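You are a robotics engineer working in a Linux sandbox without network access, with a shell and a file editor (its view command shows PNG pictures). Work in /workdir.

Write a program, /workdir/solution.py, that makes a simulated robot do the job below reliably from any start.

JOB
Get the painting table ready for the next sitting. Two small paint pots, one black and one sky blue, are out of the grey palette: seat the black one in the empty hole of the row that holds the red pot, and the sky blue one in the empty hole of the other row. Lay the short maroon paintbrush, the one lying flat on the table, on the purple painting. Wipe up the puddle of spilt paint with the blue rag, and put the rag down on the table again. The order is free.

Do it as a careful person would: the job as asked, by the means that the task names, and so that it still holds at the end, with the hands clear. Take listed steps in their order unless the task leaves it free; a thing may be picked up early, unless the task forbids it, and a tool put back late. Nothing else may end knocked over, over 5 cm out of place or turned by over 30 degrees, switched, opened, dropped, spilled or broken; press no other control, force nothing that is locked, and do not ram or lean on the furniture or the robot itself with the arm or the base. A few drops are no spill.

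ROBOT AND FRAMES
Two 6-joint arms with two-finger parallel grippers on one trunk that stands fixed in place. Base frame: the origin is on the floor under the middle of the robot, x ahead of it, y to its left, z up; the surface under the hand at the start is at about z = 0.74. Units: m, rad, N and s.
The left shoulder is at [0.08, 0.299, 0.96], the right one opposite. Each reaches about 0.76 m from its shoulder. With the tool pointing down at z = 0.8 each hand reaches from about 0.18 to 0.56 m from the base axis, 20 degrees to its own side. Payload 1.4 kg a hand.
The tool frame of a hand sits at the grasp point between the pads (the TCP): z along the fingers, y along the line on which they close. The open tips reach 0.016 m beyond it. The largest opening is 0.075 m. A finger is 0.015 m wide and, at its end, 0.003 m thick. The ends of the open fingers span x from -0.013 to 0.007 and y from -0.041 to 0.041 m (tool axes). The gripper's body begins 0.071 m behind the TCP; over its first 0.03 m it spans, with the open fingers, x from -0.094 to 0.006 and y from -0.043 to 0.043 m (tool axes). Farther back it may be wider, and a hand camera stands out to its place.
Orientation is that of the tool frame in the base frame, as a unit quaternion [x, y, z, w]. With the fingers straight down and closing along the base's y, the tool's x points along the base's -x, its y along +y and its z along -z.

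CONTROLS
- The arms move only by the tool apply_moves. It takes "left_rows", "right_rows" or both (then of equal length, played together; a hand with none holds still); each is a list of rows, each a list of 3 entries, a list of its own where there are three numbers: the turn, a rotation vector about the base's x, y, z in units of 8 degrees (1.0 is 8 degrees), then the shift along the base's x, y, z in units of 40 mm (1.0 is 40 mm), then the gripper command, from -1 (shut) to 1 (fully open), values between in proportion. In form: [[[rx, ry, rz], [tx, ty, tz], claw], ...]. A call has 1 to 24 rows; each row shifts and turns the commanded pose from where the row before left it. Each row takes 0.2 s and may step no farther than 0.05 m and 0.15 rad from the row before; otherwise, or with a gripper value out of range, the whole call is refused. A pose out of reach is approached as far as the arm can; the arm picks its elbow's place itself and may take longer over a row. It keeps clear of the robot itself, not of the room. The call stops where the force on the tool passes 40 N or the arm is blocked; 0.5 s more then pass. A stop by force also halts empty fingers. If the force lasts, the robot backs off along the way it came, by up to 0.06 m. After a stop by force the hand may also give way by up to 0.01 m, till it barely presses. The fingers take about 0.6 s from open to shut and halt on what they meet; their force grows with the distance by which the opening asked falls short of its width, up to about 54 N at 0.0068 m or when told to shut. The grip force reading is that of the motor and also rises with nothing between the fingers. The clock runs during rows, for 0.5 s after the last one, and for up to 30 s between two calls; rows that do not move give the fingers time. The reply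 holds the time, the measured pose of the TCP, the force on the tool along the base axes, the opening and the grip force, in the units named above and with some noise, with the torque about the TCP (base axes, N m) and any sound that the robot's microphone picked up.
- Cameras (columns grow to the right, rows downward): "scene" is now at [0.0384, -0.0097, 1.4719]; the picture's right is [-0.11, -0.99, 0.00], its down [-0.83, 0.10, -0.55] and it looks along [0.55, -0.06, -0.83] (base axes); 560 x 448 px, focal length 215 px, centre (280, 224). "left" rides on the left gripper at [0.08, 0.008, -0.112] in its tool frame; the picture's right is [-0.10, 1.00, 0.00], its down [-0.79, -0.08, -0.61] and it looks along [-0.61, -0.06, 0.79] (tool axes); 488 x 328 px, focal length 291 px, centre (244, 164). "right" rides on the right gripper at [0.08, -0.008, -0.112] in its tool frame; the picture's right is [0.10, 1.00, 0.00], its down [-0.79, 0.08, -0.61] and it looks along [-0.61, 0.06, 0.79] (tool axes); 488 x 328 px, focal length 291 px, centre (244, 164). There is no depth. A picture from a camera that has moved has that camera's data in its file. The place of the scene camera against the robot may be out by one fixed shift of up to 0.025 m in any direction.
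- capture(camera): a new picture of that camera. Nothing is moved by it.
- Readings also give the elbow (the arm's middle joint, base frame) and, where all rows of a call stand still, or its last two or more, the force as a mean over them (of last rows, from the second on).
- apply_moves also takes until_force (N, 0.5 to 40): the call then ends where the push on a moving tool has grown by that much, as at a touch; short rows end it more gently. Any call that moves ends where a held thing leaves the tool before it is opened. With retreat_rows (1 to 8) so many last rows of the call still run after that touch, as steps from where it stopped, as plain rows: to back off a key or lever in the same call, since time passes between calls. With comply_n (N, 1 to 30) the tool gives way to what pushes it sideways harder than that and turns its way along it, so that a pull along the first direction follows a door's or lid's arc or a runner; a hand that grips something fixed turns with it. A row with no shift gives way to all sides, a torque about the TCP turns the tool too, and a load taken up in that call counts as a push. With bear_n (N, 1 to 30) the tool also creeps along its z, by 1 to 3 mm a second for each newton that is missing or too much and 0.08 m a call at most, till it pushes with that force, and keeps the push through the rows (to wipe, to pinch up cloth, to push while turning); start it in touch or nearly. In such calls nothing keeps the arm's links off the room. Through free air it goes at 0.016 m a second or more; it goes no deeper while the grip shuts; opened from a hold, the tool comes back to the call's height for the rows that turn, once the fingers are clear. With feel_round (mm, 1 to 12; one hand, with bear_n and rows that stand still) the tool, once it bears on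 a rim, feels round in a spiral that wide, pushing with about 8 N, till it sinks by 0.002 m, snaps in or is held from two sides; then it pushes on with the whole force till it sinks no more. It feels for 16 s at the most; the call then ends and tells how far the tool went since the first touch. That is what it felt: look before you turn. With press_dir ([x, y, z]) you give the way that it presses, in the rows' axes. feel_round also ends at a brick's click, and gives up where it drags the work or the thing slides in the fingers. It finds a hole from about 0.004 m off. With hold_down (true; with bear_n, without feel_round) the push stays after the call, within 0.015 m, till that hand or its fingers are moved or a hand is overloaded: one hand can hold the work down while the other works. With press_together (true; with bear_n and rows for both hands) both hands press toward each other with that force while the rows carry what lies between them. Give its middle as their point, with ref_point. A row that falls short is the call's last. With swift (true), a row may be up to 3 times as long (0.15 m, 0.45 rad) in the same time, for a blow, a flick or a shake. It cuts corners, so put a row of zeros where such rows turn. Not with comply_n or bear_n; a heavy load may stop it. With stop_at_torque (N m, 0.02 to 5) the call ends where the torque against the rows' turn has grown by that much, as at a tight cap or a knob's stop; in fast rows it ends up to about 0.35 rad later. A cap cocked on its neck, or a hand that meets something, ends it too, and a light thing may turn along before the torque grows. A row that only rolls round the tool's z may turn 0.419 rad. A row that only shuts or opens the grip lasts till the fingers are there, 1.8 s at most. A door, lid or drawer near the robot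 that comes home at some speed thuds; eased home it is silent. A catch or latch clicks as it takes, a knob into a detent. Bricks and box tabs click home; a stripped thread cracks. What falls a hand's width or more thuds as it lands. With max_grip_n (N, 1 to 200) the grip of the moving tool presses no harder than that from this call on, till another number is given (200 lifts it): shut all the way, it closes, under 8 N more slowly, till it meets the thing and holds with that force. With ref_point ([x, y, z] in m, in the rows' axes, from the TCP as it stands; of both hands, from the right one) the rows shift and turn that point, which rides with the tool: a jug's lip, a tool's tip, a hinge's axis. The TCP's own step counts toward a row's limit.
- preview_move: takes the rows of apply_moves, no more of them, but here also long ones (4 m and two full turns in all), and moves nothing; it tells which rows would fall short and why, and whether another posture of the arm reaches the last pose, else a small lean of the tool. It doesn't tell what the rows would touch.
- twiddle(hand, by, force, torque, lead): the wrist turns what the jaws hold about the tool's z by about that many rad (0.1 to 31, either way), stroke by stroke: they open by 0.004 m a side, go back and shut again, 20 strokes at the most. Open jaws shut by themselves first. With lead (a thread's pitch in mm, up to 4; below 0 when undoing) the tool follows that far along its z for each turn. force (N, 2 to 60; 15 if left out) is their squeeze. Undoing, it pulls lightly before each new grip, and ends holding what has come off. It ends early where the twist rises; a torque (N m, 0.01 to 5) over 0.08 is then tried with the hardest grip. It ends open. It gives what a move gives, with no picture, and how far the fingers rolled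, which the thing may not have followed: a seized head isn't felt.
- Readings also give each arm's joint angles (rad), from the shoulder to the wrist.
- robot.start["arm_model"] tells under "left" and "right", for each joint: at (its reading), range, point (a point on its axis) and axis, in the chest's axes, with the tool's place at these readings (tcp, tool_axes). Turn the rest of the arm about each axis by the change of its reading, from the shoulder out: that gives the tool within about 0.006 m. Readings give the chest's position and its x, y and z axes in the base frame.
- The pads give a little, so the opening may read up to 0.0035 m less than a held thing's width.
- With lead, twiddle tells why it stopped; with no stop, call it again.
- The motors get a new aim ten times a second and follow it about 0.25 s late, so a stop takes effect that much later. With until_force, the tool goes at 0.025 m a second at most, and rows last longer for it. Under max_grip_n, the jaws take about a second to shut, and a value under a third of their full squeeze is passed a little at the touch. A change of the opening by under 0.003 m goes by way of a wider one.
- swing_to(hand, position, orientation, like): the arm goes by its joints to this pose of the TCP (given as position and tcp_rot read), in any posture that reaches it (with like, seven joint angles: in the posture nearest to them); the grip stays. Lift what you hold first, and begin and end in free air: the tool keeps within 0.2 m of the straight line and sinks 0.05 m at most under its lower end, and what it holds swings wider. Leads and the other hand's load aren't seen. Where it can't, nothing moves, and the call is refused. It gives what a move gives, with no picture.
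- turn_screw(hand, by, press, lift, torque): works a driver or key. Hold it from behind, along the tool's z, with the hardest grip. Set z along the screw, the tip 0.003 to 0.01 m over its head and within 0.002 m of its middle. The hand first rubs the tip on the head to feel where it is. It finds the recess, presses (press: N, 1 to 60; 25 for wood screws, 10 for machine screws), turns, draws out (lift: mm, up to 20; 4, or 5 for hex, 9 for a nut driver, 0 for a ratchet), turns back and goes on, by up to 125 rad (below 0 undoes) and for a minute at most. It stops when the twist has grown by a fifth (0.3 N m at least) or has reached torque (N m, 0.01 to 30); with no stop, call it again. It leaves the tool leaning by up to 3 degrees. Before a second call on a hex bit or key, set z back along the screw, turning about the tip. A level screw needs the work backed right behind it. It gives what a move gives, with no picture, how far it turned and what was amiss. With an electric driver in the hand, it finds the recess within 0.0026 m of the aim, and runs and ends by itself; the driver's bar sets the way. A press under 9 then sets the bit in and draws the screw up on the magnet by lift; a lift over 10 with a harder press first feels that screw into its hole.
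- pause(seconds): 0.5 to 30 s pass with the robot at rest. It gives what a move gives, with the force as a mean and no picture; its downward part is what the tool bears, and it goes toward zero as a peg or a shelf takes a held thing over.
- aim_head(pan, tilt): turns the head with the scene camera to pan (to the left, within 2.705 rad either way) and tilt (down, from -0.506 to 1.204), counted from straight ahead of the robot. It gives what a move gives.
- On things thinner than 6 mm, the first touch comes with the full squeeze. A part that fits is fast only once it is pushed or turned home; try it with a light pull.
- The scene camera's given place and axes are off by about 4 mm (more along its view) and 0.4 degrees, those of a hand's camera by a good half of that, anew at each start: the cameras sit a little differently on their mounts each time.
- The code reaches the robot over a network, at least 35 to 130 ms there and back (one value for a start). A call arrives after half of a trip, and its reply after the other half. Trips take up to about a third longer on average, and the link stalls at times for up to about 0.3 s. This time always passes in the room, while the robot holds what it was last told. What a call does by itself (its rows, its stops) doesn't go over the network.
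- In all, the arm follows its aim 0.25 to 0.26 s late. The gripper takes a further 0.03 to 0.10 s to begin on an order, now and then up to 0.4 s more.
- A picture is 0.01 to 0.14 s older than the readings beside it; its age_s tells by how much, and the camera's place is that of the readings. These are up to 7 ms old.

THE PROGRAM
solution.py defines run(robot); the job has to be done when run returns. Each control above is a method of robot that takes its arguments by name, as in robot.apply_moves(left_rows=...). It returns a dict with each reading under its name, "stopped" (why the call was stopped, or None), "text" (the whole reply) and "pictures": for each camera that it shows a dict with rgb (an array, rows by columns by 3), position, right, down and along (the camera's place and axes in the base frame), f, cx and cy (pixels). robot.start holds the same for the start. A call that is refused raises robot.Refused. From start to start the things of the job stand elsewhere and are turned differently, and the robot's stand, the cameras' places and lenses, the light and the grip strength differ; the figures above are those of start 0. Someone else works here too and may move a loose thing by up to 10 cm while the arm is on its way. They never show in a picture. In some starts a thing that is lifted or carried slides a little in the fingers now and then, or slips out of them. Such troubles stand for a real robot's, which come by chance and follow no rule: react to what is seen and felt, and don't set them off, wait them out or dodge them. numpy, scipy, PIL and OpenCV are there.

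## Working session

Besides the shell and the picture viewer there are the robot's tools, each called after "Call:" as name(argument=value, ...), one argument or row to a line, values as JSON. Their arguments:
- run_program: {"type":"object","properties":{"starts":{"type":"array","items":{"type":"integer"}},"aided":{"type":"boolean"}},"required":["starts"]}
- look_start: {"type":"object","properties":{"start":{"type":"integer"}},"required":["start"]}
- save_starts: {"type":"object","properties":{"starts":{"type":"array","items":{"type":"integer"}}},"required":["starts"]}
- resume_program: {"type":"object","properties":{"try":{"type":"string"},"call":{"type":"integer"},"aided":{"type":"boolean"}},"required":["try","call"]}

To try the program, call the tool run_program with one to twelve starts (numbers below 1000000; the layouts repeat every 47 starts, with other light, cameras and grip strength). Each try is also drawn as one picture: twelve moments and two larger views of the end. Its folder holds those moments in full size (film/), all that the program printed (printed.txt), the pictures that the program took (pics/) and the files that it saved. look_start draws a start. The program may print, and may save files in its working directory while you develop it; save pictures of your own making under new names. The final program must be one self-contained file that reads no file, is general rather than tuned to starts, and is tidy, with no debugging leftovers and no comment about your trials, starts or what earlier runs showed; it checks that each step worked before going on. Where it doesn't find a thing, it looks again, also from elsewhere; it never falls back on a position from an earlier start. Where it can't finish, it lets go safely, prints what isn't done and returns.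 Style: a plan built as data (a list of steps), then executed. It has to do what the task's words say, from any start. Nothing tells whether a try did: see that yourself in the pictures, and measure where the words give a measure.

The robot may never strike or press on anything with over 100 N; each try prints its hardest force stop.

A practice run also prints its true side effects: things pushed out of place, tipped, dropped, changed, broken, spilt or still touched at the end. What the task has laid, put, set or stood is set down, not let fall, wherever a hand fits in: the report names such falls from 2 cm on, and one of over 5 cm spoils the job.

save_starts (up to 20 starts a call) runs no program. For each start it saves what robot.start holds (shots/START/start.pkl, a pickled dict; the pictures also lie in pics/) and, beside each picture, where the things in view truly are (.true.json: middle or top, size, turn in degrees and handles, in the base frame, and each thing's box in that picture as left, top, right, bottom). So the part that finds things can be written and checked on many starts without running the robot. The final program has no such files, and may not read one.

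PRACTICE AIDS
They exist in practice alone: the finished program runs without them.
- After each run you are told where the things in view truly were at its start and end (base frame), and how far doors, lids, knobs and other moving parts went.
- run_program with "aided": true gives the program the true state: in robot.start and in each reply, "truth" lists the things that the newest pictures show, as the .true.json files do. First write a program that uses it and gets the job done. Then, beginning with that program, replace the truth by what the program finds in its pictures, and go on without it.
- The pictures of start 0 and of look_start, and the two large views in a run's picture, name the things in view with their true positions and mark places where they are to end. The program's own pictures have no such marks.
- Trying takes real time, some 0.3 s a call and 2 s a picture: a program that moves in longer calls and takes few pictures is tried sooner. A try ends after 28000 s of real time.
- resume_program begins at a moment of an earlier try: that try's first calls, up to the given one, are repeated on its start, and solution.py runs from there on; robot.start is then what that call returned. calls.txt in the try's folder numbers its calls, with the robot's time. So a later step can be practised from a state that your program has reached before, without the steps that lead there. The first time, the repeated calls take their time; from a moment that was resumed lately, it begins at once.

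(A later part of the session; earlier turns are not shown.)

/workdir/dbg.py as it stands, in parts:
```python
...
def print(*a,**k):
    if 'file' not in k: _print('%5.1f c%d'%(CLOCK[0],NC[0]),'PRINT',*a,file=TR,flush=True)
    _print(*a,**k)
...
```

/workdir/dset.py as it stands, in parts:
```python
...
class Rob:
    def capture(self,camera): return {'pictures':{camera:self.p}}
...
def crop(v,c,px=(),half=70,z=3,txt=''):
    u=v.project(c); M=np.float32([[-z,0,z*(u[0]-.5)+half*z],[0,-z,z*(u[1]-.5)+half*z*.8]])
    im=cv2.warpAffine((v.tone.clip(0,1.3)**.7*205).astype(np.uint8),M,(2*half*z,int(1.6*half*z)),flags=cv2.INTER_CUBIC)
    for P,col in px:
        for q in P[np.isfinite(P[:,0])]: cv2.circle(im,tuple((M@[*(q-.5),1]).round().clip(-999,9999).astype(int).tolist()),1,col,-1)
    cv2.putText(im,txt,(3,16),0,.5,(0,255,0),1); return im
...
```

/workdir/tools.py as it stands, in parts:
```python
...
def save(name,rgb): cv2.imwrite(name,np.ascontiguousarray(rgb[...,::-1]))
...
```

View /workdir/ends_0.png

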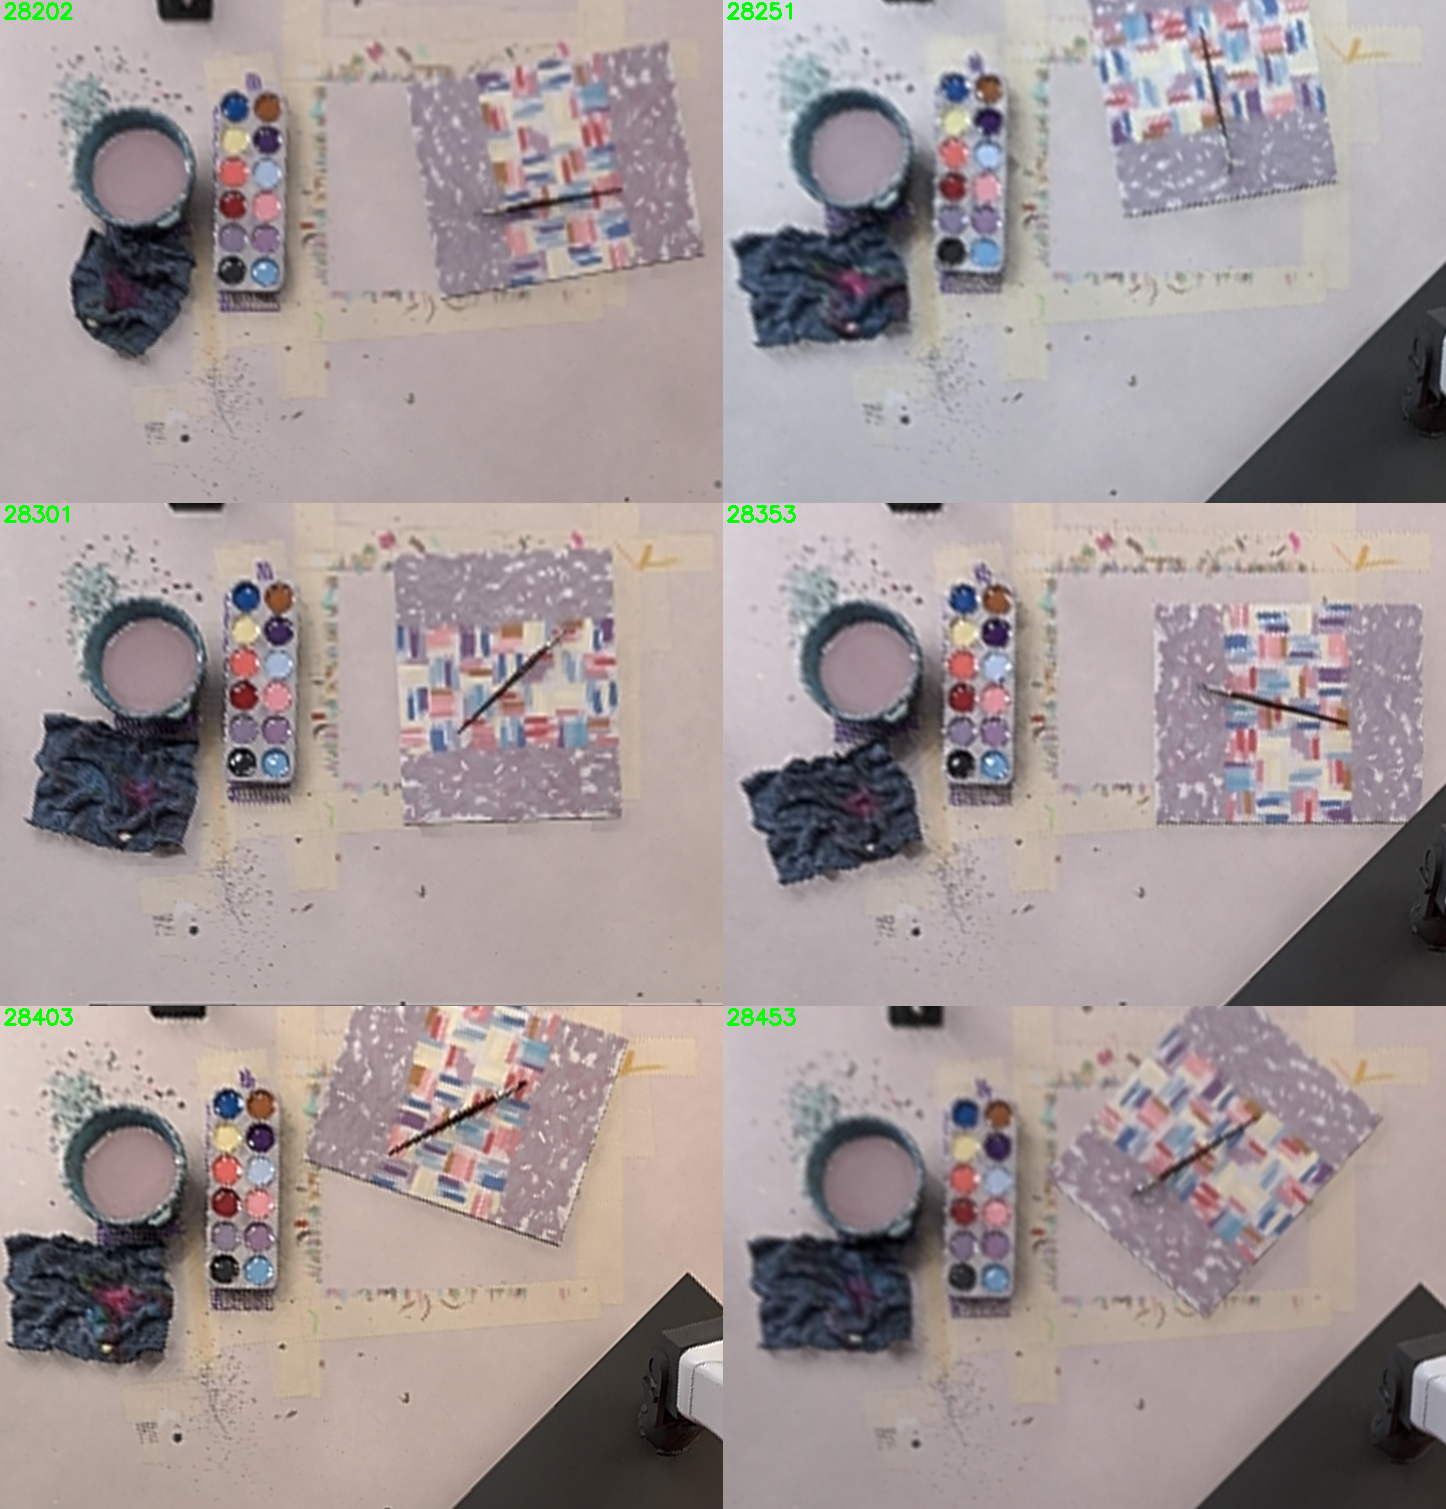

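View /workdir/ends_1.png

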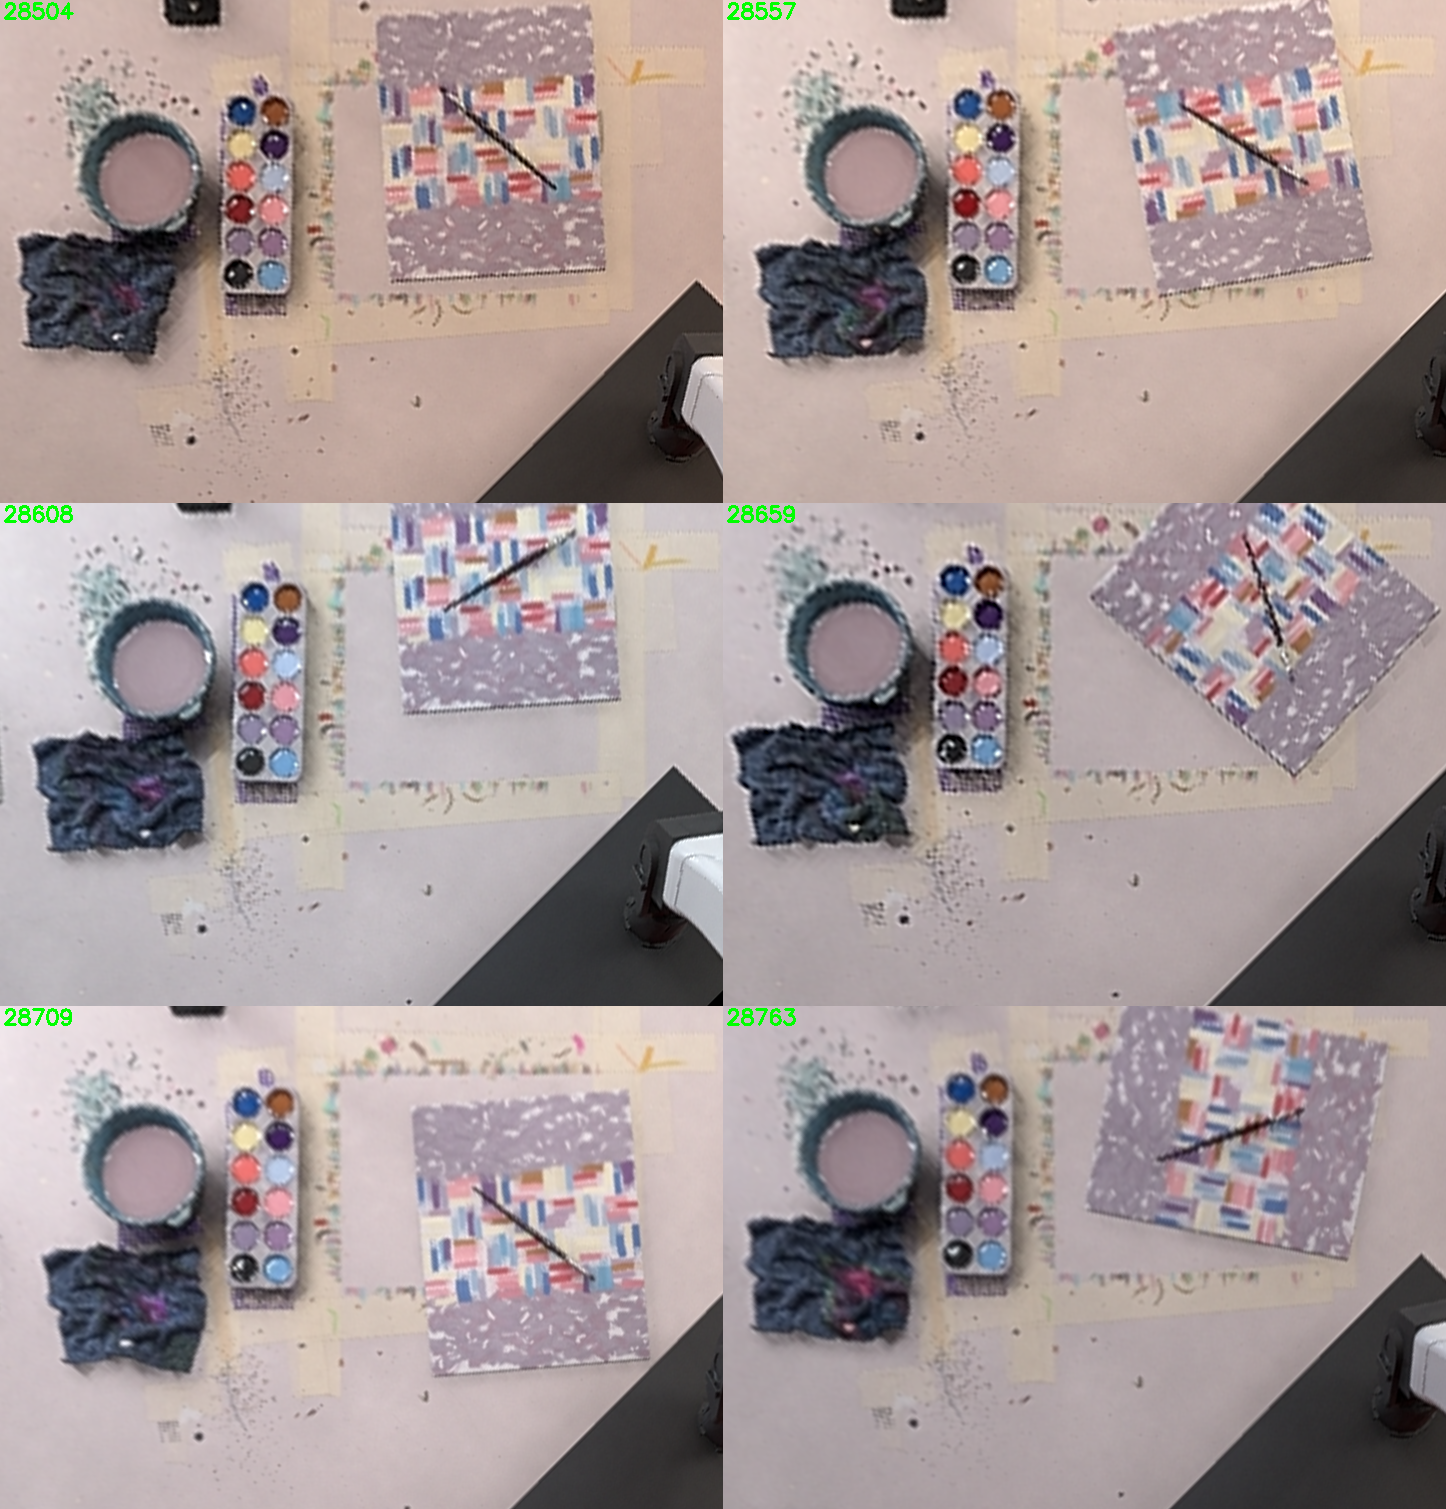

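```bash
cd /workdir; md5sum solution.py final_v3.py; ls; ls -d */033* 2>/dev/null; wc -l solution.py
```

```text
a359ac13fa7a42bfc481ff9e63695442  solution.py
a359ac13fa7a42bfc481ff9e63695442  final_v3.py
__pycache__
a.png
b.png
case.py
dbg.py
dset.py
e1.py
e2.py
e3.py
e4.py
e5.py
e6.py
endc.py
ends.py
ends_0.png
ends_1.png
endv.py
final_v1.py
final_v2.py
final_v3.py
gset.py
hs.py
hset.py
inject.py
kin.py
lib0.py
lib1.py
mk.sh
moved.py
only.py
ov.py
pics
resid.py
resid2.py
resid3.py
resid_a.png
resid_b.png
resume.py
resume2.py
runs
sheet029.py
sheet029_0.png
sheet029_1.png
sheet029_2.png
sheet029b.py
sheet029b_0.png
sheet029b_1.png
sheet029b_2.png
sheet029b_3.png
sheet029c.png
sheet029c.py
shots
solution.py
src
src_old1
src_old2
src_old3
src_old4
src_old5
src_old6
start0
t.py
tcol.py
tcol2.py
tfing.py
th2.py
th3.py
th4.py
th5.py
th6.py
theld.py
theld2.py
thole.py
tmount.py
tmp
tools.py
tpaint.py
tpal.py
tpal2.py
tpal3.py
tpal4.py
tplan.py
tplan2.py
tplan3.py
tpot.py
tpot2.py
tpot3.py
trace.txt
trag.py
trag2.py
tscene.py
tshape.py
tsmear.py
twice.py
runs/033_start28202
runs/033_start28251
runs/033_start28301
runs/033_start28353
runs/033_start28403
runs/033_start28453
runs/033_start28504
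runs/033_start28557
runs/033_start28608
runs/033_start28659
runs/033_start28709
runs/033_start28763
1776 solution.py
```

```bash
cd /workdir; ls runs/033_start28202 runs/033_start28202/film; ls runs/033_start28202/pics | tail -12; for d in runs/033_*; do echo "== $d"; cat $d/printed.txt; done
```

```text
runs/033_start28202:
calls.txt
film
film.png
pics
printed.txt
solution.py

runs/033_start28202/film:
00_0s.png
01_21s.png
02_45s.png
03_69s.png
04_88s.png
05_116s.png
06_145s.png
07_181s.png
08_229s.png
09_289s.png
10_343s.png
11_396s.png
195_left.json
195_left.png
197_left.json
197_left.png
202_scene.json
202_scene.png
258_left.json
258_left.png
260_left.json
260_left.png
264_scene.json
264_scene.png
== runs/033_start28202
The painting table is ready.
== runs/033_start28251
The painting table is ready.
== runs/033_start28301
lay the brush on the painting: the left arm was stopped: stopped in row 1 (left hand): the force on the tool passed its limit at 40 N (the readings are from after the stop); the commanded pose is now the measured one
The painting table is ready.
== runs/033_start28353
The painting table is ready.
== runs/033_start28403
The painting table is ready.
== runs/033_start28453
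The painting table is ready.
== runs/033_start28504
The painting table is ready.
== runs/033_start28557
The painting table is ready.
== runs/033_start28608
The painting table is ready.
== runs/033_start28659
The painting table is ready.
== runs/033_start28709
The painting table is ready.
== runs/033_start28763
The painting table is ready.
```

```bash
cd /workdir; grep -nE "open\(|pickle|truth|imwrite|imread|\.save\(|TODO|trace|debug" solution.py | head; echo ---; grep -nE "#" solution.py | head -80; echo ---; tail -150 solution.py
```

```text
---
16:# Sizes of the things (m); heights are above the table.
24:# The robot: places in the tool frame, and the plate that carries both arms in the base frame.
41:# ---------------------------------------------------------------- geometry
185:# ---------------------------------------------------------------- pictures
412:# ---------------------------------------------------------------- finding things
848:# ---------------------------------------------------------------- moving
1047:# ---------------------------------------------------------------- choosing grasps
1224:# ---------------------------------------------------------------- keeping track of the table
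1384:# ---------------------------------------------------------------- the pots
1599:# ---------------------------------------------------------------- the brush
1642:# ---------------------------------------------------------------- the puddle
1644:FEW_DROPS = 160  # square millimetres of smear
1723:# ---------------------------------------------------------------- the plan
---
    if grasp is None:
        raise Trouble("no grasp takes the brush to the painting")
    pick_brush(grasp, brush)
    laying = plan_laying(grasp, painting, grasp.arm.aim)
    if laying is None:
        raise Trouble("the painting is out of this grasp's reach")
    grasp.arm.set_down(*laying[1:])
    grasp.arm.release(0.022)


def brush_is_laid(job):
    painting, brush = job.survey.painting, job.survey.brush
    return bool(painting and brush and painting.margin(brush.ends()).min() > -0.005)


# ---------------------------------------------------------------- the puddle

FEW_DROPS = 160  # square millimetres of smear


def mark_puddle(job):
    """Notes the puddle's whole extent, which may be harder to see later."""
    job.puddle = job.spill = job.find("the puddle", lambda survey: survey.puddle)


def pinch_rag(job, path):
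    """Pinches up a fold of the rag with an arm that can also wipe along the path; returns the arm."""
    rag = job.find("the rag", lambda survey: survey.rag)
    job.first_rag = job.first_rag or rag
    plans = [(*plan_pinch(arm, *rag), arm) for arm in job.arms]
    cost, position, axes, arm = cheapest((cost + plan_wiping(arm.chain, path)[0], position, axes, arm)
                                         for cost, position, axes, arm in plans)
    if cost == math.inf:
        raise Trouble("no arm reaches both the rag and the puddle")
    arm.set_fingers(RAG_OPENING)
    arm.leave_park(position + 0.06 * UP, axes)
    arm.settle(position + 0.02 * UP, 0.003, 1)
    arm.touch_down(position)
    arm.close_on("the rag", 0.0015, 0.025, 200)
    return arm


def place_for_rag(job, arm):
    """The hand's pose for putting the rag back where it lay at first, clear of the wiped place."""
    cost, position, axes = plan_pinch(arm, *job.first_rag)
    if cost == math.inf:
        return arm.taken_from
    return flat(arm.chain.drawn_in(position, axes)) + arm.taken_from[0][2] * UP, axes


def paint_left(job, arm):
    """The places round where the puddle lay at which the hand's camera still shows paint.

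    There is one to a square millimetre of smear, and three to one of a wet drop. The camera looks past the open
    fingers and past the shut ones. Smears that outlast three wipes are taken for dry stains.
    """
    middle, overview = at_height(job.puddle.mean(axis=0), 0), job.survey
    table = grown(overview.bare_table(overview.top) | overview.top.near(middle, 0.07), -0.008 / overview.top.step)
    table &= grown(overview.top.table, -0.04 / overview.top.step)
    arm.set_fingers(MAX_OPENING)
    arm.glide(arm.chain.above(arm.aim[0]), FAST * 0.7)
    arm.carry(*plan_look(arm.chain, middle), FAST * 0.7)
    first = TopView(arm.look(), middle, 0.19, 0.001)
    arm.grip(0.004)
    top = TopView(arm.look(), middle, 0.19, 0.001)
    top.tone = np.where(grown(first.seen, -4)[..., None], first.tone, top.tone)
    zone = sample(table.astype(np.float32), overview.top.pixel(top.points)) > 0.5
    zone &= ~grown(hull_of(overview.rag_in(top)), 5)
    drops = find_drops(top) & zone & top.near(middle, 0.19)
    smears = find_smears(top) & zone & top.near(middle, 0.16) & (job.wipes < 3)
    return np.r_[np.repeat(top.points[drops], 3, axis=0), top.points[smears]]


def wipe_puddle(job):
    if job.puddle is None:
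        mark_puddle(job)
    path = kept_inside(job.survey.top, spiral_over(job.spill), 0.085)
    arm = pinch_rag(job, path)
    _, axes, path = plan_wiping(arm.chain, path)
    arm.rise(LIFT)
    arm.carry(path[0] + LIFT * UP, axes, GENTLE)
    arm.glide(path[0] + 0.006 * UP, GENTLE)
    arm.touch_down(path[0])
    arm.ease()
    arm.stroke(flat(path) + arm.aim[0][2] * UP)
    job.wipes += 1
    arm.set_down(*place_for_rag(job, arm))
    job.rag_let_go = arm.position
    arm.release(RAG_OPENING)
    job.spill = paint_left(job, arm)


def puddle_is_gone(job):
    return job.spill is not None and len(job.spill) < FEW_DROPS


# ---------------------------------------------------------------- the plan

@dataclass
class Step:
    name: str
    do: object
    is_done: object
    arguments: tuple = ()
    tries: int = 6


PLAN = [
    Step("match the cameras on the palette", match_cameras, lambda job: job.cameras_matched, tries=2),
    Step("mark the puddle's outline", mark_puddle, lambda job: job.puddle is not None, tries=1),
    Step("seat the black pot in the red pot's row", seat_pot, pot_is_seated, (BLACK, RED_ROW)),
    Step("seat the sky blue pot in the other row", seat_pot, pot_is_seated, (SKY_BLUE, OTHER_ROW)),
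    Step("lay the brush on the painting", lay_brush, brush_is_laid),
    Step("wipe up the puddle and put the rag down", wipe_puddle, puddle_is_gone, tries=5),
]


def guarded(job, name, action):
    """Runs an action; where it goes wrong, says so and frees the hands. Returns its result, or None."""
    setbacks = (Trouble, job.robot.Refused, ValueError, IndexError)
    try:
        return action()
    except setbacks as trouble:
        print(f"{name}: {trouble}")
    for arm in job.arms:
        for _ in range(3):
            try:
                arm.let_go()
                break
            except setbacks as trouble:
                print(f"letting go: {trouble}")
    return None


def run(robot):
    job = Job(robot)
    tries = {step.name: step.tries for step in PLAN}

    def open_steps():
        return (step for step in PLAN if not guarded(job, step.name, lambda: step.is_done(job, *step.arguments)))

    while step := next((step for step in open_steps() if tries[step.name]), None):
        tries[step.name] -= 1
        guarded(job, step.name, lambda: step.do(job, *step.arguments))
        if not all(arm.parked for arm in job.arms):
            job.latest = None
    undone = [step.name for step in open_steps()]
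    for arm in job.arms:
        guarded(job, "clear the hands", arm.park)
    print("Not done: " + "; ".join(undone) if undone else "The painting table is ready.")
```

View /workdir/runs/033_start28202/film.png

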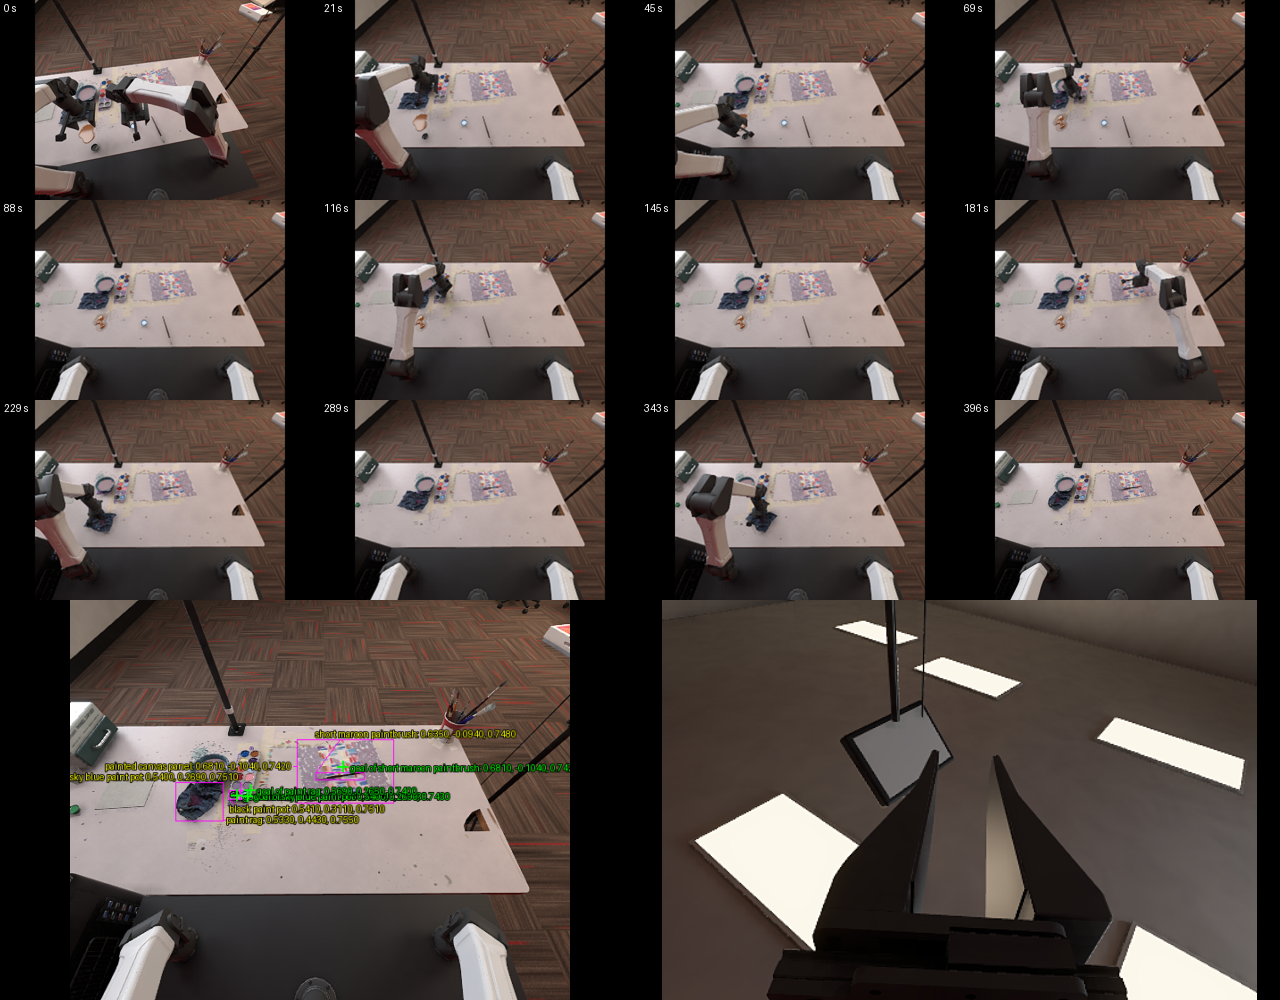

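```bash
cd /workdir; sed -n 110,130p runs/033_start28301/calls.txt | cut -c1-260; sed -n 848,1046p solution.py
```

```text
110 196.7 s apply_moves
111 197.5 s apply_moves
112 200.8 s apply_moves
113 201.8 s apply_moves
114 203.0 s apply_moves
115 207.8 s apply_moves
116 209.1 s apply_moves
117 209.8 s apply_moves
118 210.6 s apply_moves
119 211.4 s apply_moves
120 212.2 s apply_moves
121 213.1 s apply_moves
122 214.4 s apply_moves
123 215.4 s apply_moves
124 216.2 s apply_moves
125 217.7 s apply_moves
126 221.2 s apply_moves
127 223.8 s apply_moves
128 224.9 s aim_head
129 225.0 s capture
130 233.5 s apply_moves
# ---------------------------------------------------------------- moving

FAST, CARRY, GENTLE = 0.048, 0.022, 0.008
LIFT = 0.033
PARKED = np.array([0.6, -0.8, 1.6, 0.77, 0.0, 0.0])


class Arm:
    """One arm: keeps track of its commanded pose (the aim) and turns paths into rows."""

    def __init__(self, robot, side, readings):
        self.robot, self.side, self.readings = robot, side, readings
        self.chain = Chain(robot.start["arm_model"][side], np.array(robot.start["chest position"]))
        self.aim = self.pose
        self.claw = 1.0
        self.parked = False
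        self.taken_from = None
        self.camera_axes, self.camera_places = None, []
        self.misread = np.zeros(3)

    @property
    def pose(self):
        return tool_pose(self.readings, self.side)

    @property
    def position(self):
        return self.pose[0]

    @property
    def opening(self):
        return self.readings[f"{self.side}_gripper_width"]

    @property
    def support(self):
        """The upward force on the tool."""
        return self.readings[f"{self.side}_ft_force"][2]

    @property
    def slack(self):
        """How far friction can leave the tool from its aim; beyond that the arm presses on something."""
        return 0.004 + 0.028 * length(flat(self.position - self.chain.base))

    def look(self):
        """A view from the hand's camera, placed by how it sees the fingers, with what the gripper covers hidden."""
        view, (position, axes) = View(self.robot.capture(camera=self.side)["pictures"][self.side]), self.pose
        if self.camera_axes is None:
            self.camera_axes = axes.T @ view.axes
        view.axes = axes @ self.camera_axes
        offset = camera_offset(view, position, axes, self.opening) if self.opening > 0.05 else None
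        if offset is not None:
            self.camera_places.append((view.origin - position) @ axes + offset)
        if self.camera_places:
            view.origin = position + axes @ np.median(self.camera_places, axis=0)
        hide_gripper(view, position, axes, self.opening)
        view.balance()
        return view

    def rows(self, poses):
        return {f"{self.side}_rows": [
            [(turn_between(a[1], b[1]) / math.radians(8)).tolist(), ((b[0] - a[0]) / 0.04).tolist(), self.claw]
            for a, b in zip([self.aim] + poses, poses)]}

    def gets_to(self, position, axes):
        """Whether the robot itself finds the pose in reach, also a little nearer to its own body."""
        over = self.chain.joints(self.chain.above(position), axes)
        turned = np.r_[over[0], PARKED[1:]]
        way = [self.chain.pose(joints) for joints in np.r_[np.linspace(self.chain.joints(*self.aim), turned, 3)[1:],
                                                           np.linspace(turned, over, 6)[1:]]]
        descent = [(position + [-0.008, 0, height], axes) for height in (0.06, 0.03, -0.004)]
        short = re.search(r"fall short: row ([\d, ]+)", self.robot.preview_move(**self.rows(way + descent))["text"])
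        return short is None or int(short[1].split(",")[-1]) <= len(way)

    def play(self, poses, **options):
        """Moves through the poses, one row each."""
        self.parked = False
        for first in range(0, len(poses), 24):
            chunk = poses[first:first + 24]
            self.readings.update(self.robot.apply_moves(**self.rows(chunk), **options))
            self.aim = chunk[-1]
            if not self.readings["stopped"] and length(self.aim[0] - self.position) > 0.06:
                self.readings.update(self.robot.pause(seconds=2))
            if self.readings["stopped"] or length(self.aim[0] - self.position) > 0.06:
                self.aim = self.pose
                if "left the tool" in (self.readings["stopped"] or ""):
                    self.taken_from = None
                raise Trouble(f"the {self.side} arm was stopped: {self.readings['stopped'] or 'it fell short'}")

    def follow(self, pose_at, speed):
        """Moves along a path, starting and ending gently, at most so many metres a row."""
        for count in itertools.count(1):
            shares = np.linspace(0, 1, count + 1)
            poses = [pose_at(share) for share in 0.5 * shares + 0.25 * (1 - np.cos(math.pi * shares))]
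            if all(length(b[0] - a[0]) < speed and length(turn_between(a[1], b[1])) < min(0.145, 6 * speed)
                   for a, b in zip(poses, poses[1:])):
                return self.play(poses[1:])

    def swing(self, joints):
        start = self.chain.joints(*self.aim)
        self.follow(lambda share: self.chain.pose(start + share * (joints - start)), FAST)

    def glide(self, position, speed=CARRY):
        start, axes = self.aim
        self.follow(lambda share: (start + share * (position - start), axes), speed)

    def carry(self, position, axes, speed=CARRY):
        ends = self.aim, (position, axes)
        self.follow(self.chain.open_path(*ends) or self.chain.level_path(*ends), speed)

    def stroke(self, corners, speed=0.018):
        """Moves at an even speed from corner to corner."""
        start, axes = self.aim
        legs = [np.linspace(a, b, math.ceil(length(b - a) / speed) + 1)[1:] for a, b in zip([start, *corners], corners)]
        self.play([(position, axes) for position in np.concatenate(legs)])

    def settle(self, position, tolerance=0.0012, rounds=4):
        """Corrects the aim till the readings are at the position; friction leaves the least error from above."""
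        for gain in (1.0, 0.8, 0.8, 0.8)[:rounds]:
            error = position - self.position
            if length(flat(error)) < tolerance and abs(error[2]) < 1.5 * tolerance:
                break
            lead = self.aim[0] - self.position - (1 - gain) * error
            self.glide(position + lead.clip(-self.slack, self.slack), 2 * GENTLE)

    def touch_down(self, position, past=0.015):
        """Comes down in small steps toward and at most so far past a position, till the hand stops following."""
        heights, free = [self.position[2]], np.clip(self.support, 0, 6)
        while self.position[2] > position[2] - past:
            self.glide(self.aim[0] + 0.5 * flat(position - self.position).clip(-0.002, 0.002) - 0.003 * UP, GENTLE)
            heights.append(self.position[2])
            stalled = len(heights) > 2 and heights[-3] - heights[-1] < 0.0018
            lead = min(heights[-1], position[2] + 0.005) - self.aim[0][2]
            if lead > (0.65 * self.slack if stalled else self.slack + 0.004) or self.support > free + 10:
                break

    def ease(self):
        """Takes most of the pressure off what the hand has come down on."""
        self.glide(flat(self.aim[0]) + max(self.position[2] - 0.3 * self.slack, self.aim[0][2]) * UP, 2 * GENTLE)

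    def rise(self, distance):
        """Lifts the hand from where it has got to."""
        height = self.position[2] + distance
        self.glide(flat(self.aim[0]) + height * UP)
        if self.position[2] < height - 0.005:
            self.glide(self.aim[0] + (height - self.position[2]) * UP)

    def set_fingers(self, opening):
        self.claw = float(np.clip(2 * opening / MAX_OPENING - 1, -1, 1))

    def grip(self, opening, force=200):
        self.set_fingers(opening)
        self.play([self.aim] * 3, max_grip_n=force)

    def close_on(self, name, least, most, force):
        """Shuts the fingers, and checks that what they hold is between so many metres wide."""
        self.taken_from = self.chain.drawn_in(self.position, self.aim[1]), self.aim[1]
        self.grip(0, force)
        if not least < self.opening < most:
            self.taken_from = None
            raise Trouble(f"the fingers missed {name}")

    def release(self, opening):
        """Opens the fingers and lifts them clear."""
        self.taken_from = None
        self.grip(opening)
        self.rise(0.03)

    def set_down(self, position, axes):
        """Carries what the hand holds to a place, low over the table, and lowers it till it bears."""
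        self.rise(max(position[2] + LIFT - self.position[2], 0))
        self.carry(position + (LIFT + 0.3 * self.slack) * UP, axes)
        self.settle(position + 0.008 * UP, 0.003, 1)
        self.touch_down(position)
        self.ease()

    def let_go(self):
        """Puts back whatever is still in the hand, and backs away."""
        place, self.taken_from = self.taken_from, None
        if place is not None and self.opening > 0.0015:
            self.set_down(*place)
        if not self.parked:
            self.release(max(self.opening + 0.012, 0.025))

    def leave_park(self, position, axes):
        """Turns toward a place while folded up, then comes down over it."""
        over = self.chain.joints(self.chain.above(position), axes)
        self.swing(np.r_[over[0], PARKED[1:]])
        self.swing(over)
        self.glide(position, FAST * 0.7)

    def park(self):
        """Folds the arm up and turns it aside, out of the scene camera's sight."""
        if not self.parked:
            if self.position[2] < TABLE_Z + 0.13:
                self.glide(self.chain.above(self.aim[0]), FAST * 0.7)
            self.swing(np.r_[self.chain.joints(*self.aim)[0], PARKED[1:]])
            self.swing(PARKED * [1 if self.side == "left" else -1, 1, 1, 1, 1, 1])
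            self.parked = True
```

```bash
cd /workdir; python3 -c "
from PIL import Image
d='runs/033_start28202/'
a=Image.open(d+'pics/264_scene.png').convert('RGB').crop((90,140,230,250)).resize((700,550),Image.LANCZOS)
b=Image.open(d+'pics/258_left.png').convert('RGB').resize((818,550),Image.LANCZOS)
o=Image.new('RGB',(1518,550)); o.paste(a,(0,0)); o.paste(b,(700,0)); o.save('tmp/rag_28202.png')
"
```

```text
(no output)
```

View /workdir/tmp/rag_28202.png

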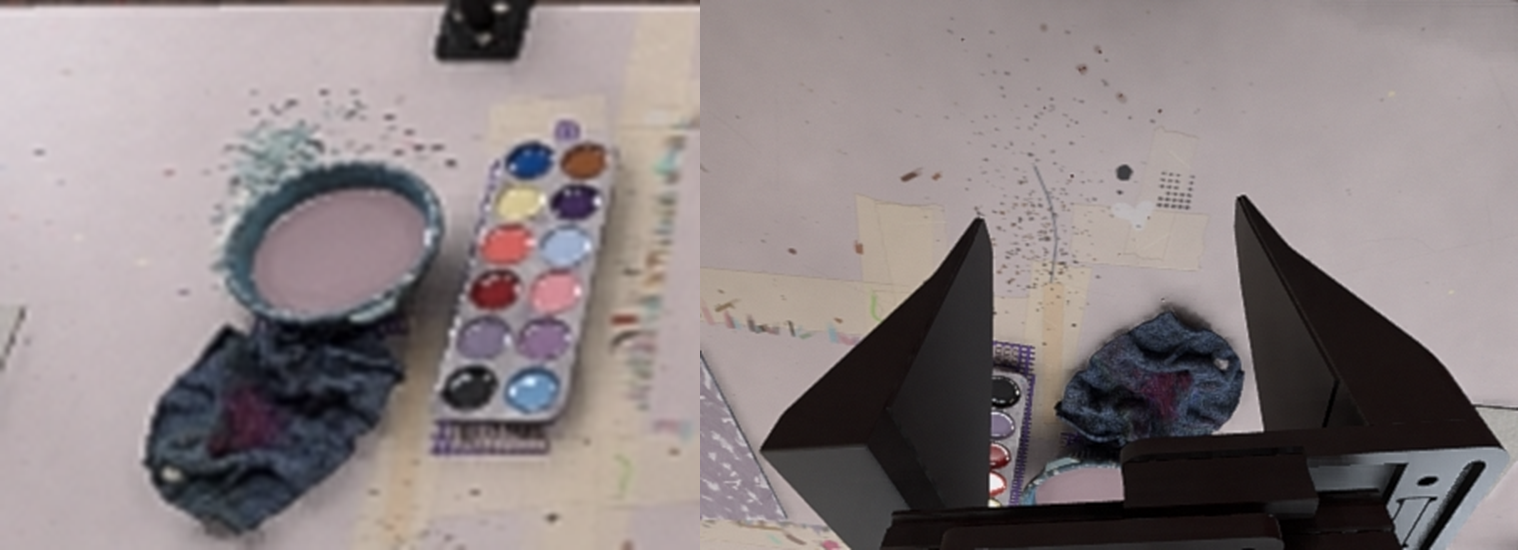

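```bash
cd /workdir; cat > solution.py <<'EOF'
def run(robot):
    s = robot.start
    for k in ("clock", "stopped", "left_position", "left_tcp_rot", "left_ft_force", "left_torque", "left_gripper_width", "left_finger_force", "left_joint angles", "left_elbow"):
        print(k, s.get(k))
    print(s.get("text"))
    robot.capture(camera="left")
    robot.capture(camera="scene")
EOF
cmp final_v3.py runs/033_start28301/solution.py && echo same
```

```text
same
```

Call:
resume_program(
  try="033_start28301",
  call=121,
)

```text
start 28301: the program ran to its end; ended at 212 s after 2 calls; force stops 0; side effects: painting is still touched; task brush is still touched; picture: runs/034_start28301/film.png
truly, at the start (base frame, m): black paint pot middle [0.281, 0.296, 0.748], turned -167.0 degrees; near right palette socket top [0.491, 0.311, 0.743], turned -180.0 degrees; sky blue paint pot middle [0.312, 0.192, 0.748], turned 38.0 degrees; far right palette socket top [0.49, 0.269, 0.743], turned -180.0 degrees; short maroon paintbrush middle [0.225, -0.05, 0.744], turned -123.0 degrees; painted canvas panel middle [0.601, -0.022, 0.742], turned -88.0 degrees; paint rag middle [0.467, 0.48, 0.749]; painting table top [0.519, 0.265, 0.74], turned -180.0 degrees; grey paint pot middle [0.533, 0.31, 0.751], turned -32.0 degrees; mauve paint pot middle [0.532, 0.268, 0.751], turned 5.0 degrees; red paint pot middle [0.575, 0.309, 0.751], turned -69.0 degrees; pink paint pot middle [0.574, 0.267, 0.751], turned -32.0 degrees; rinse bowl middle [0.591, 0.413, 0.766], turned -145.0 degrees; paint palette middle [0.596, 0.288, 0.748], turned 179.0 degrees; coral paint pot middle [0.617, 0.309, 0.751], turned 5.0 degrees; ice blue paint pot middle [0.616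, 0.267, 0.751], turned 116.0 degrees
truly, at the end (base frame, m): short maroon paintbrush middle [0.611, -0.033, 0.749], turned -47.0 degrees; painted canvas panel middle [0.605, -0.024, 0.742], turned -88.0 degrees; paint rag middle [0.467, 0.48, 0.749]; rinse bowl middle [0.591, 0.413, 0.766], turned -145.0 degrees
clock 211.7
stopped None
left_position [0.5772, -0.0028, 0.7679]
left_tcp_rot [0.349, 0.863, -0.134, 0.341]
left_ft_force [7.6, -4.0, -1.0]
left_torque [-0.03, -0.07, 0.02]
left_gripper_width 0.0056
left_finger_force 23.3
left_joint angles [0.496, 1.044, 0.0, 1.257, 0.11, 1.393, -0.204]
left_elbow [0.2734, 0.1832, 1.0935]
clock: 211.7
left_position: [0.5772, -0.0028, 0.7679]
left_tcp_rot: [0.349, 0.863, -0.134, 0.341]
left_ft_force: [7.6, -4.0, -1.0]
left_torque: [-0.03, -0.07, 0.02]
left_gripper_width: 0.0056
left_finger_force: 23.3
left_joint angles: [0.496, 1.044, 0.0, 1.257, 0.11, 1.393, -0.204]
left_elbow: [0.2734, 0.1832, 1.0935]
right_position: [0.2674, -0.4427, 1.2771]
right_tcp_rot: [0.209, 0.674, -0.209, 0.677]
right_ft_force: [-0.1, 0.2, -0.6]
right_torque: [0.03, -0.01, 0.0]
right_gripper_width: 0.0749
right_finger_force: 0.1
right_joint angles: [-0.607, -0.799, 0.0, 1.838, 0.529, 1.564, 0.002]
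right_elbow: [-0.0785, -0.2057, 1.1465]
left joints allow a turn about the tool's z of: [1.745, -2.269]
chest position: [0.0, 0.0, 0.96]
chest axes: [[1.0, 0.0, 0.0], [0.0, 1.0, 0.0], [0.0, 0.0, 1.0]]
head pan, tilt: [-0.002, 1.002]
```

```bash
cd /workdir; cat solution.py; cp solution.py tmp/probe.py; md5sum final_v3.py; ls runs | tail -3
```

```text
def run(robot):
    s = robot.start
    for k in ("clock", "stopped", "left_position", "left_tcp_rot", "left_ft_force", "left_torque", "left_gripper_width", "left_finger_force", "left_joint angles", "left_elbow"):
        print(k, s.get(k))
    print(s.get("text"))
    robot.capture(camera="left")
    robot.capture(camera="scene")
a359ac13fa7a42bfc481ff9e63695442  final_v3.py
033_start28709
033_start28763
034_start28301
```

Call:
resume_program(
  try="033_start28301",
  call=122,
)

```text
start 28301: the program ran to its end; ended at 213 s after 2 calls; force stops 0; side effects: painting is still touched; picture: runs/035_start28301/film.png
truly, at the start (base frame, m): black paint pot middle [0.281, 0.296, 0.748], turned -167.0 degrees; near right palette socket top [0.491, 0.311, 0.743], turned -180.0 degrees; sky blue paint pot middle [0.312, 0.192, 0.748], turned 38.0 degrees; far right palette socket top [0.49, 0.269, 0.743], turned -180.0 degrees; short maroon paintbrush middle [0.225, -0.05, 0.744], turned -123.0 degrees; painted canvas panel middle [0.601, -0.022, 0.742], turned -88.0 degrees; paint rag middle [0.467, 0.48, 0.749]; painting table top [0.519, 0.265, 0.74], turned -180.0 degrees; grey paint pot middle [0.533, 0.31, 0.751], turned -32.0 degrees; mauve paint pot middle [0.532, 0.268, 0.751], turned 5.0 degrees; red paint pot middle [0.575, 0.309, 0.751], turned -69.0 degrees; pink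 paint pot middle [0.574, 0.267, 0.751], turned -32.0 degrees; rinse bowl middle [0.591, 0.413, 0.766], turned -145.0 degrees; paint palette middle [0.596, 0.288, 0.748], turned 179.0 degrees; coral paint pot middle [0.617, 0.309, 0.751], turned 5.0 degrees; ice blue paint pot middle [0.616, 0.267, 0.751], turned 116.0 degrees
truly, at the end (base frame, m): short maroon paintbrush middle [0.607, -0.035, 0.748], turned -47.0 degrees; painted canvas panel middle [0.602, -0.026, 0.742], turned -88.0 degrees; paint rag middle [0.467, 0.48, 0.749]; rinse bowl middle [0.591, 0.413, 0.766], turned -145.0 degrees
clock 212.9
stopped None
left_position [0.5776, -0.0009, 0.7683]
left_tcp_rot [0.347, 0.863, -0.134, 0.342]
left_ft_force [4.7, -2.4, 0.3]
left_torque [0.0, 0.02, -0.06]
left_gripper_width 0.0218
left_finger_force 0.0
left_joint angles [0.492, 1.038, 0.0, 1.264, 0.103, 1.393, -0.204]
left_elbow [0.2785, 0.1821, 1.0943]
clock: 212.9
left_position: [0.5776, -0.0009, 0.7683]
left_tcp_rot: [0.347, 0.863, -0.134, 0.342]
left_ft_force: [4.7, -2.4, 0.3]
left_mean force: [5.29, -3.02, 0.76]
left_torque: [0.0, 0.02, -0.06]
left_gripper_width: 0.0218
left_finger_force: 0.0
left_joint angles: [0.492, 1.038, 0.0, 1.264, 0.103, 1.393, -0.204]
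left_elbow: [0.2785, 0.1821, 1.0943]
right_position: [0.2673, -0.4427, 1.2772]
right_tcp_rot: [0.209, 0.674, -0.209, 0.677]
right_ft_force: [1.4, 0.2, 0.5]
right_mean force: [0.06, 0.28, -0.39]
right_torque: [0.01, -0.01, -0.04]
right_gripper_width: 0.0749
right_finger_force: 0.0
right_joint angles: [-0.607, -0.799, 0.0, 1.838, 0.529, 1.564, 0.002]
right_elbow: [-0.0779, -0.205, 1.1435]
left joints allow a turn about the tool's z of: [1.745, -2.269]
chest position: [0.0, 0.0, 0.96]
chest axes: [[1.0, 0.0, 0.0], [0.0, 1.0, 0.0], [0.0, 0.0, 1.0]]
head pan, tilt: [-0.002, 1.002]
```

Call:
resume_program(
  try="033_start28301",
  call=123,
)

```text
start 28301: the program ran to its end; ended at 214 s after 2 calls; force stops 0; side effects: none; picture: runs/036_start28301/film.png
truly, at the start (base frame, m): black paint pot middle [0.281, 0.296, 0.748], turned -167.0 degrees; near right palette socket top [0.491, 0.311, 0.743], turned -180.0 degrees; sky blue paint pot middle [0.312, 0.192, 0.748], turned 38.0 degrees; far right palette socket top [0.49, 0.269, 0.743], turned -180.0 degrees; short maroon paintbrush middle [0.225, -0.05, 0.744], turned -123.0 degrees; painted canvas panel middle [0.601, -0.022, 0.742], turned -88.0 degrees; paint rag middle [0.467, 0.48, 0.749]; painting table top [0.519, 0.265, 0.74], turned -180.0 degrees; grey paint pot middle [0.533, 0.31, 0.751], turned -32.0 degrees; mauve paint pot middle [0.532, 0.268, 0.751], turned 5.0 degrees; red paint pot middle [0.575, 0.309, 0.751], turned -69.0 degrees; pink paint pot middle [0.574, 0.267, 0.751], turned -32.0 degrees; rinse bowl middle [0.591, 0.413, 0.766], turned -145.0 degrees; paint palette middle [0.596, 0.288, 0.748], turned 179.0 degrees; coral paint pot middle [0.617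, 0.309, 0.751], turned 5.0 degrees; ice blue paint pot middle [0.616, 0.267, 0.751], turned 116.0 degrees
truly, at the end (base frame, m): short maroon paintbrush middle [0.607, -0.035, 0.748], turned -47.0 degrees; painted canvas panel middle [0.602, -0.026, 0.742], turned -88.0 degrees; paint rag middle [0.467, 0.48, 0.749]; rinse bowl middle [0.591, 0.413, 0.766], turned -145.0 degrees
clock 213.9
stopped None
left_position [0.5618, 0.0071, 0.7808]
left_tcp_rot [0.349, 0.877, -0.13, 0.305]
left_ft_force [5.5, -2.6, -3.5]
left_torque [-0.03, -0.07, 0.0]
left_gripper_width 0.0216
left_finger_force 0.0
left_joint angles [0.492, 0.991, 0.0, 1.262, 0.232, 1.391, -0.204]
left_elbow [0.2674, 0.1872, 1.1055]
clock: 213.9
left_position: [0.5618, 0.0071, 0.7808]
left_tcp_rot: [0.349, 0.877, -0.13, 0.305]
left_ft_force: [5.5, -2.6, -3.5]
left_torque: [-0.03, -0.07, 0.0]
left_gripper_width: 0.0216
left_finger_force: 0.0
left_joint angles: [0.492, 0.991, 0.0, 1.262, 0.232, 1.391, -0.204]
left_elbow: [0.2674, 0.1872, 1.1055]
right_position: [0.2674, -0.4428, 1.2771]
right_tcp_rot: [0.209, 0.674, -0.209, 0.677]
right_ft_force: [0.0, 0.2, -0.6]
right_torque: [0.03, -0.01, 0.0]
right_gripper_width: 0.0749
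right_finger_force: 0.1
right_joint angles: [-0.607, -0.799, 0.0, 1.838, 0.529, 1.564, 0.002]
right_elbow: [-0.0785, -0.2057, 1.1465]
left joints allow a turn about the tool's z of: [1.745, -2.269]
chest position: [0.0, 0.0, 0.96]
chest axes: [[1.0, 0.0, 0.0], [0.0, 1.0, 0.0], [0.0, 0.0, 1.0]]
head pan, tilt: [-0.002, 1.002]
```

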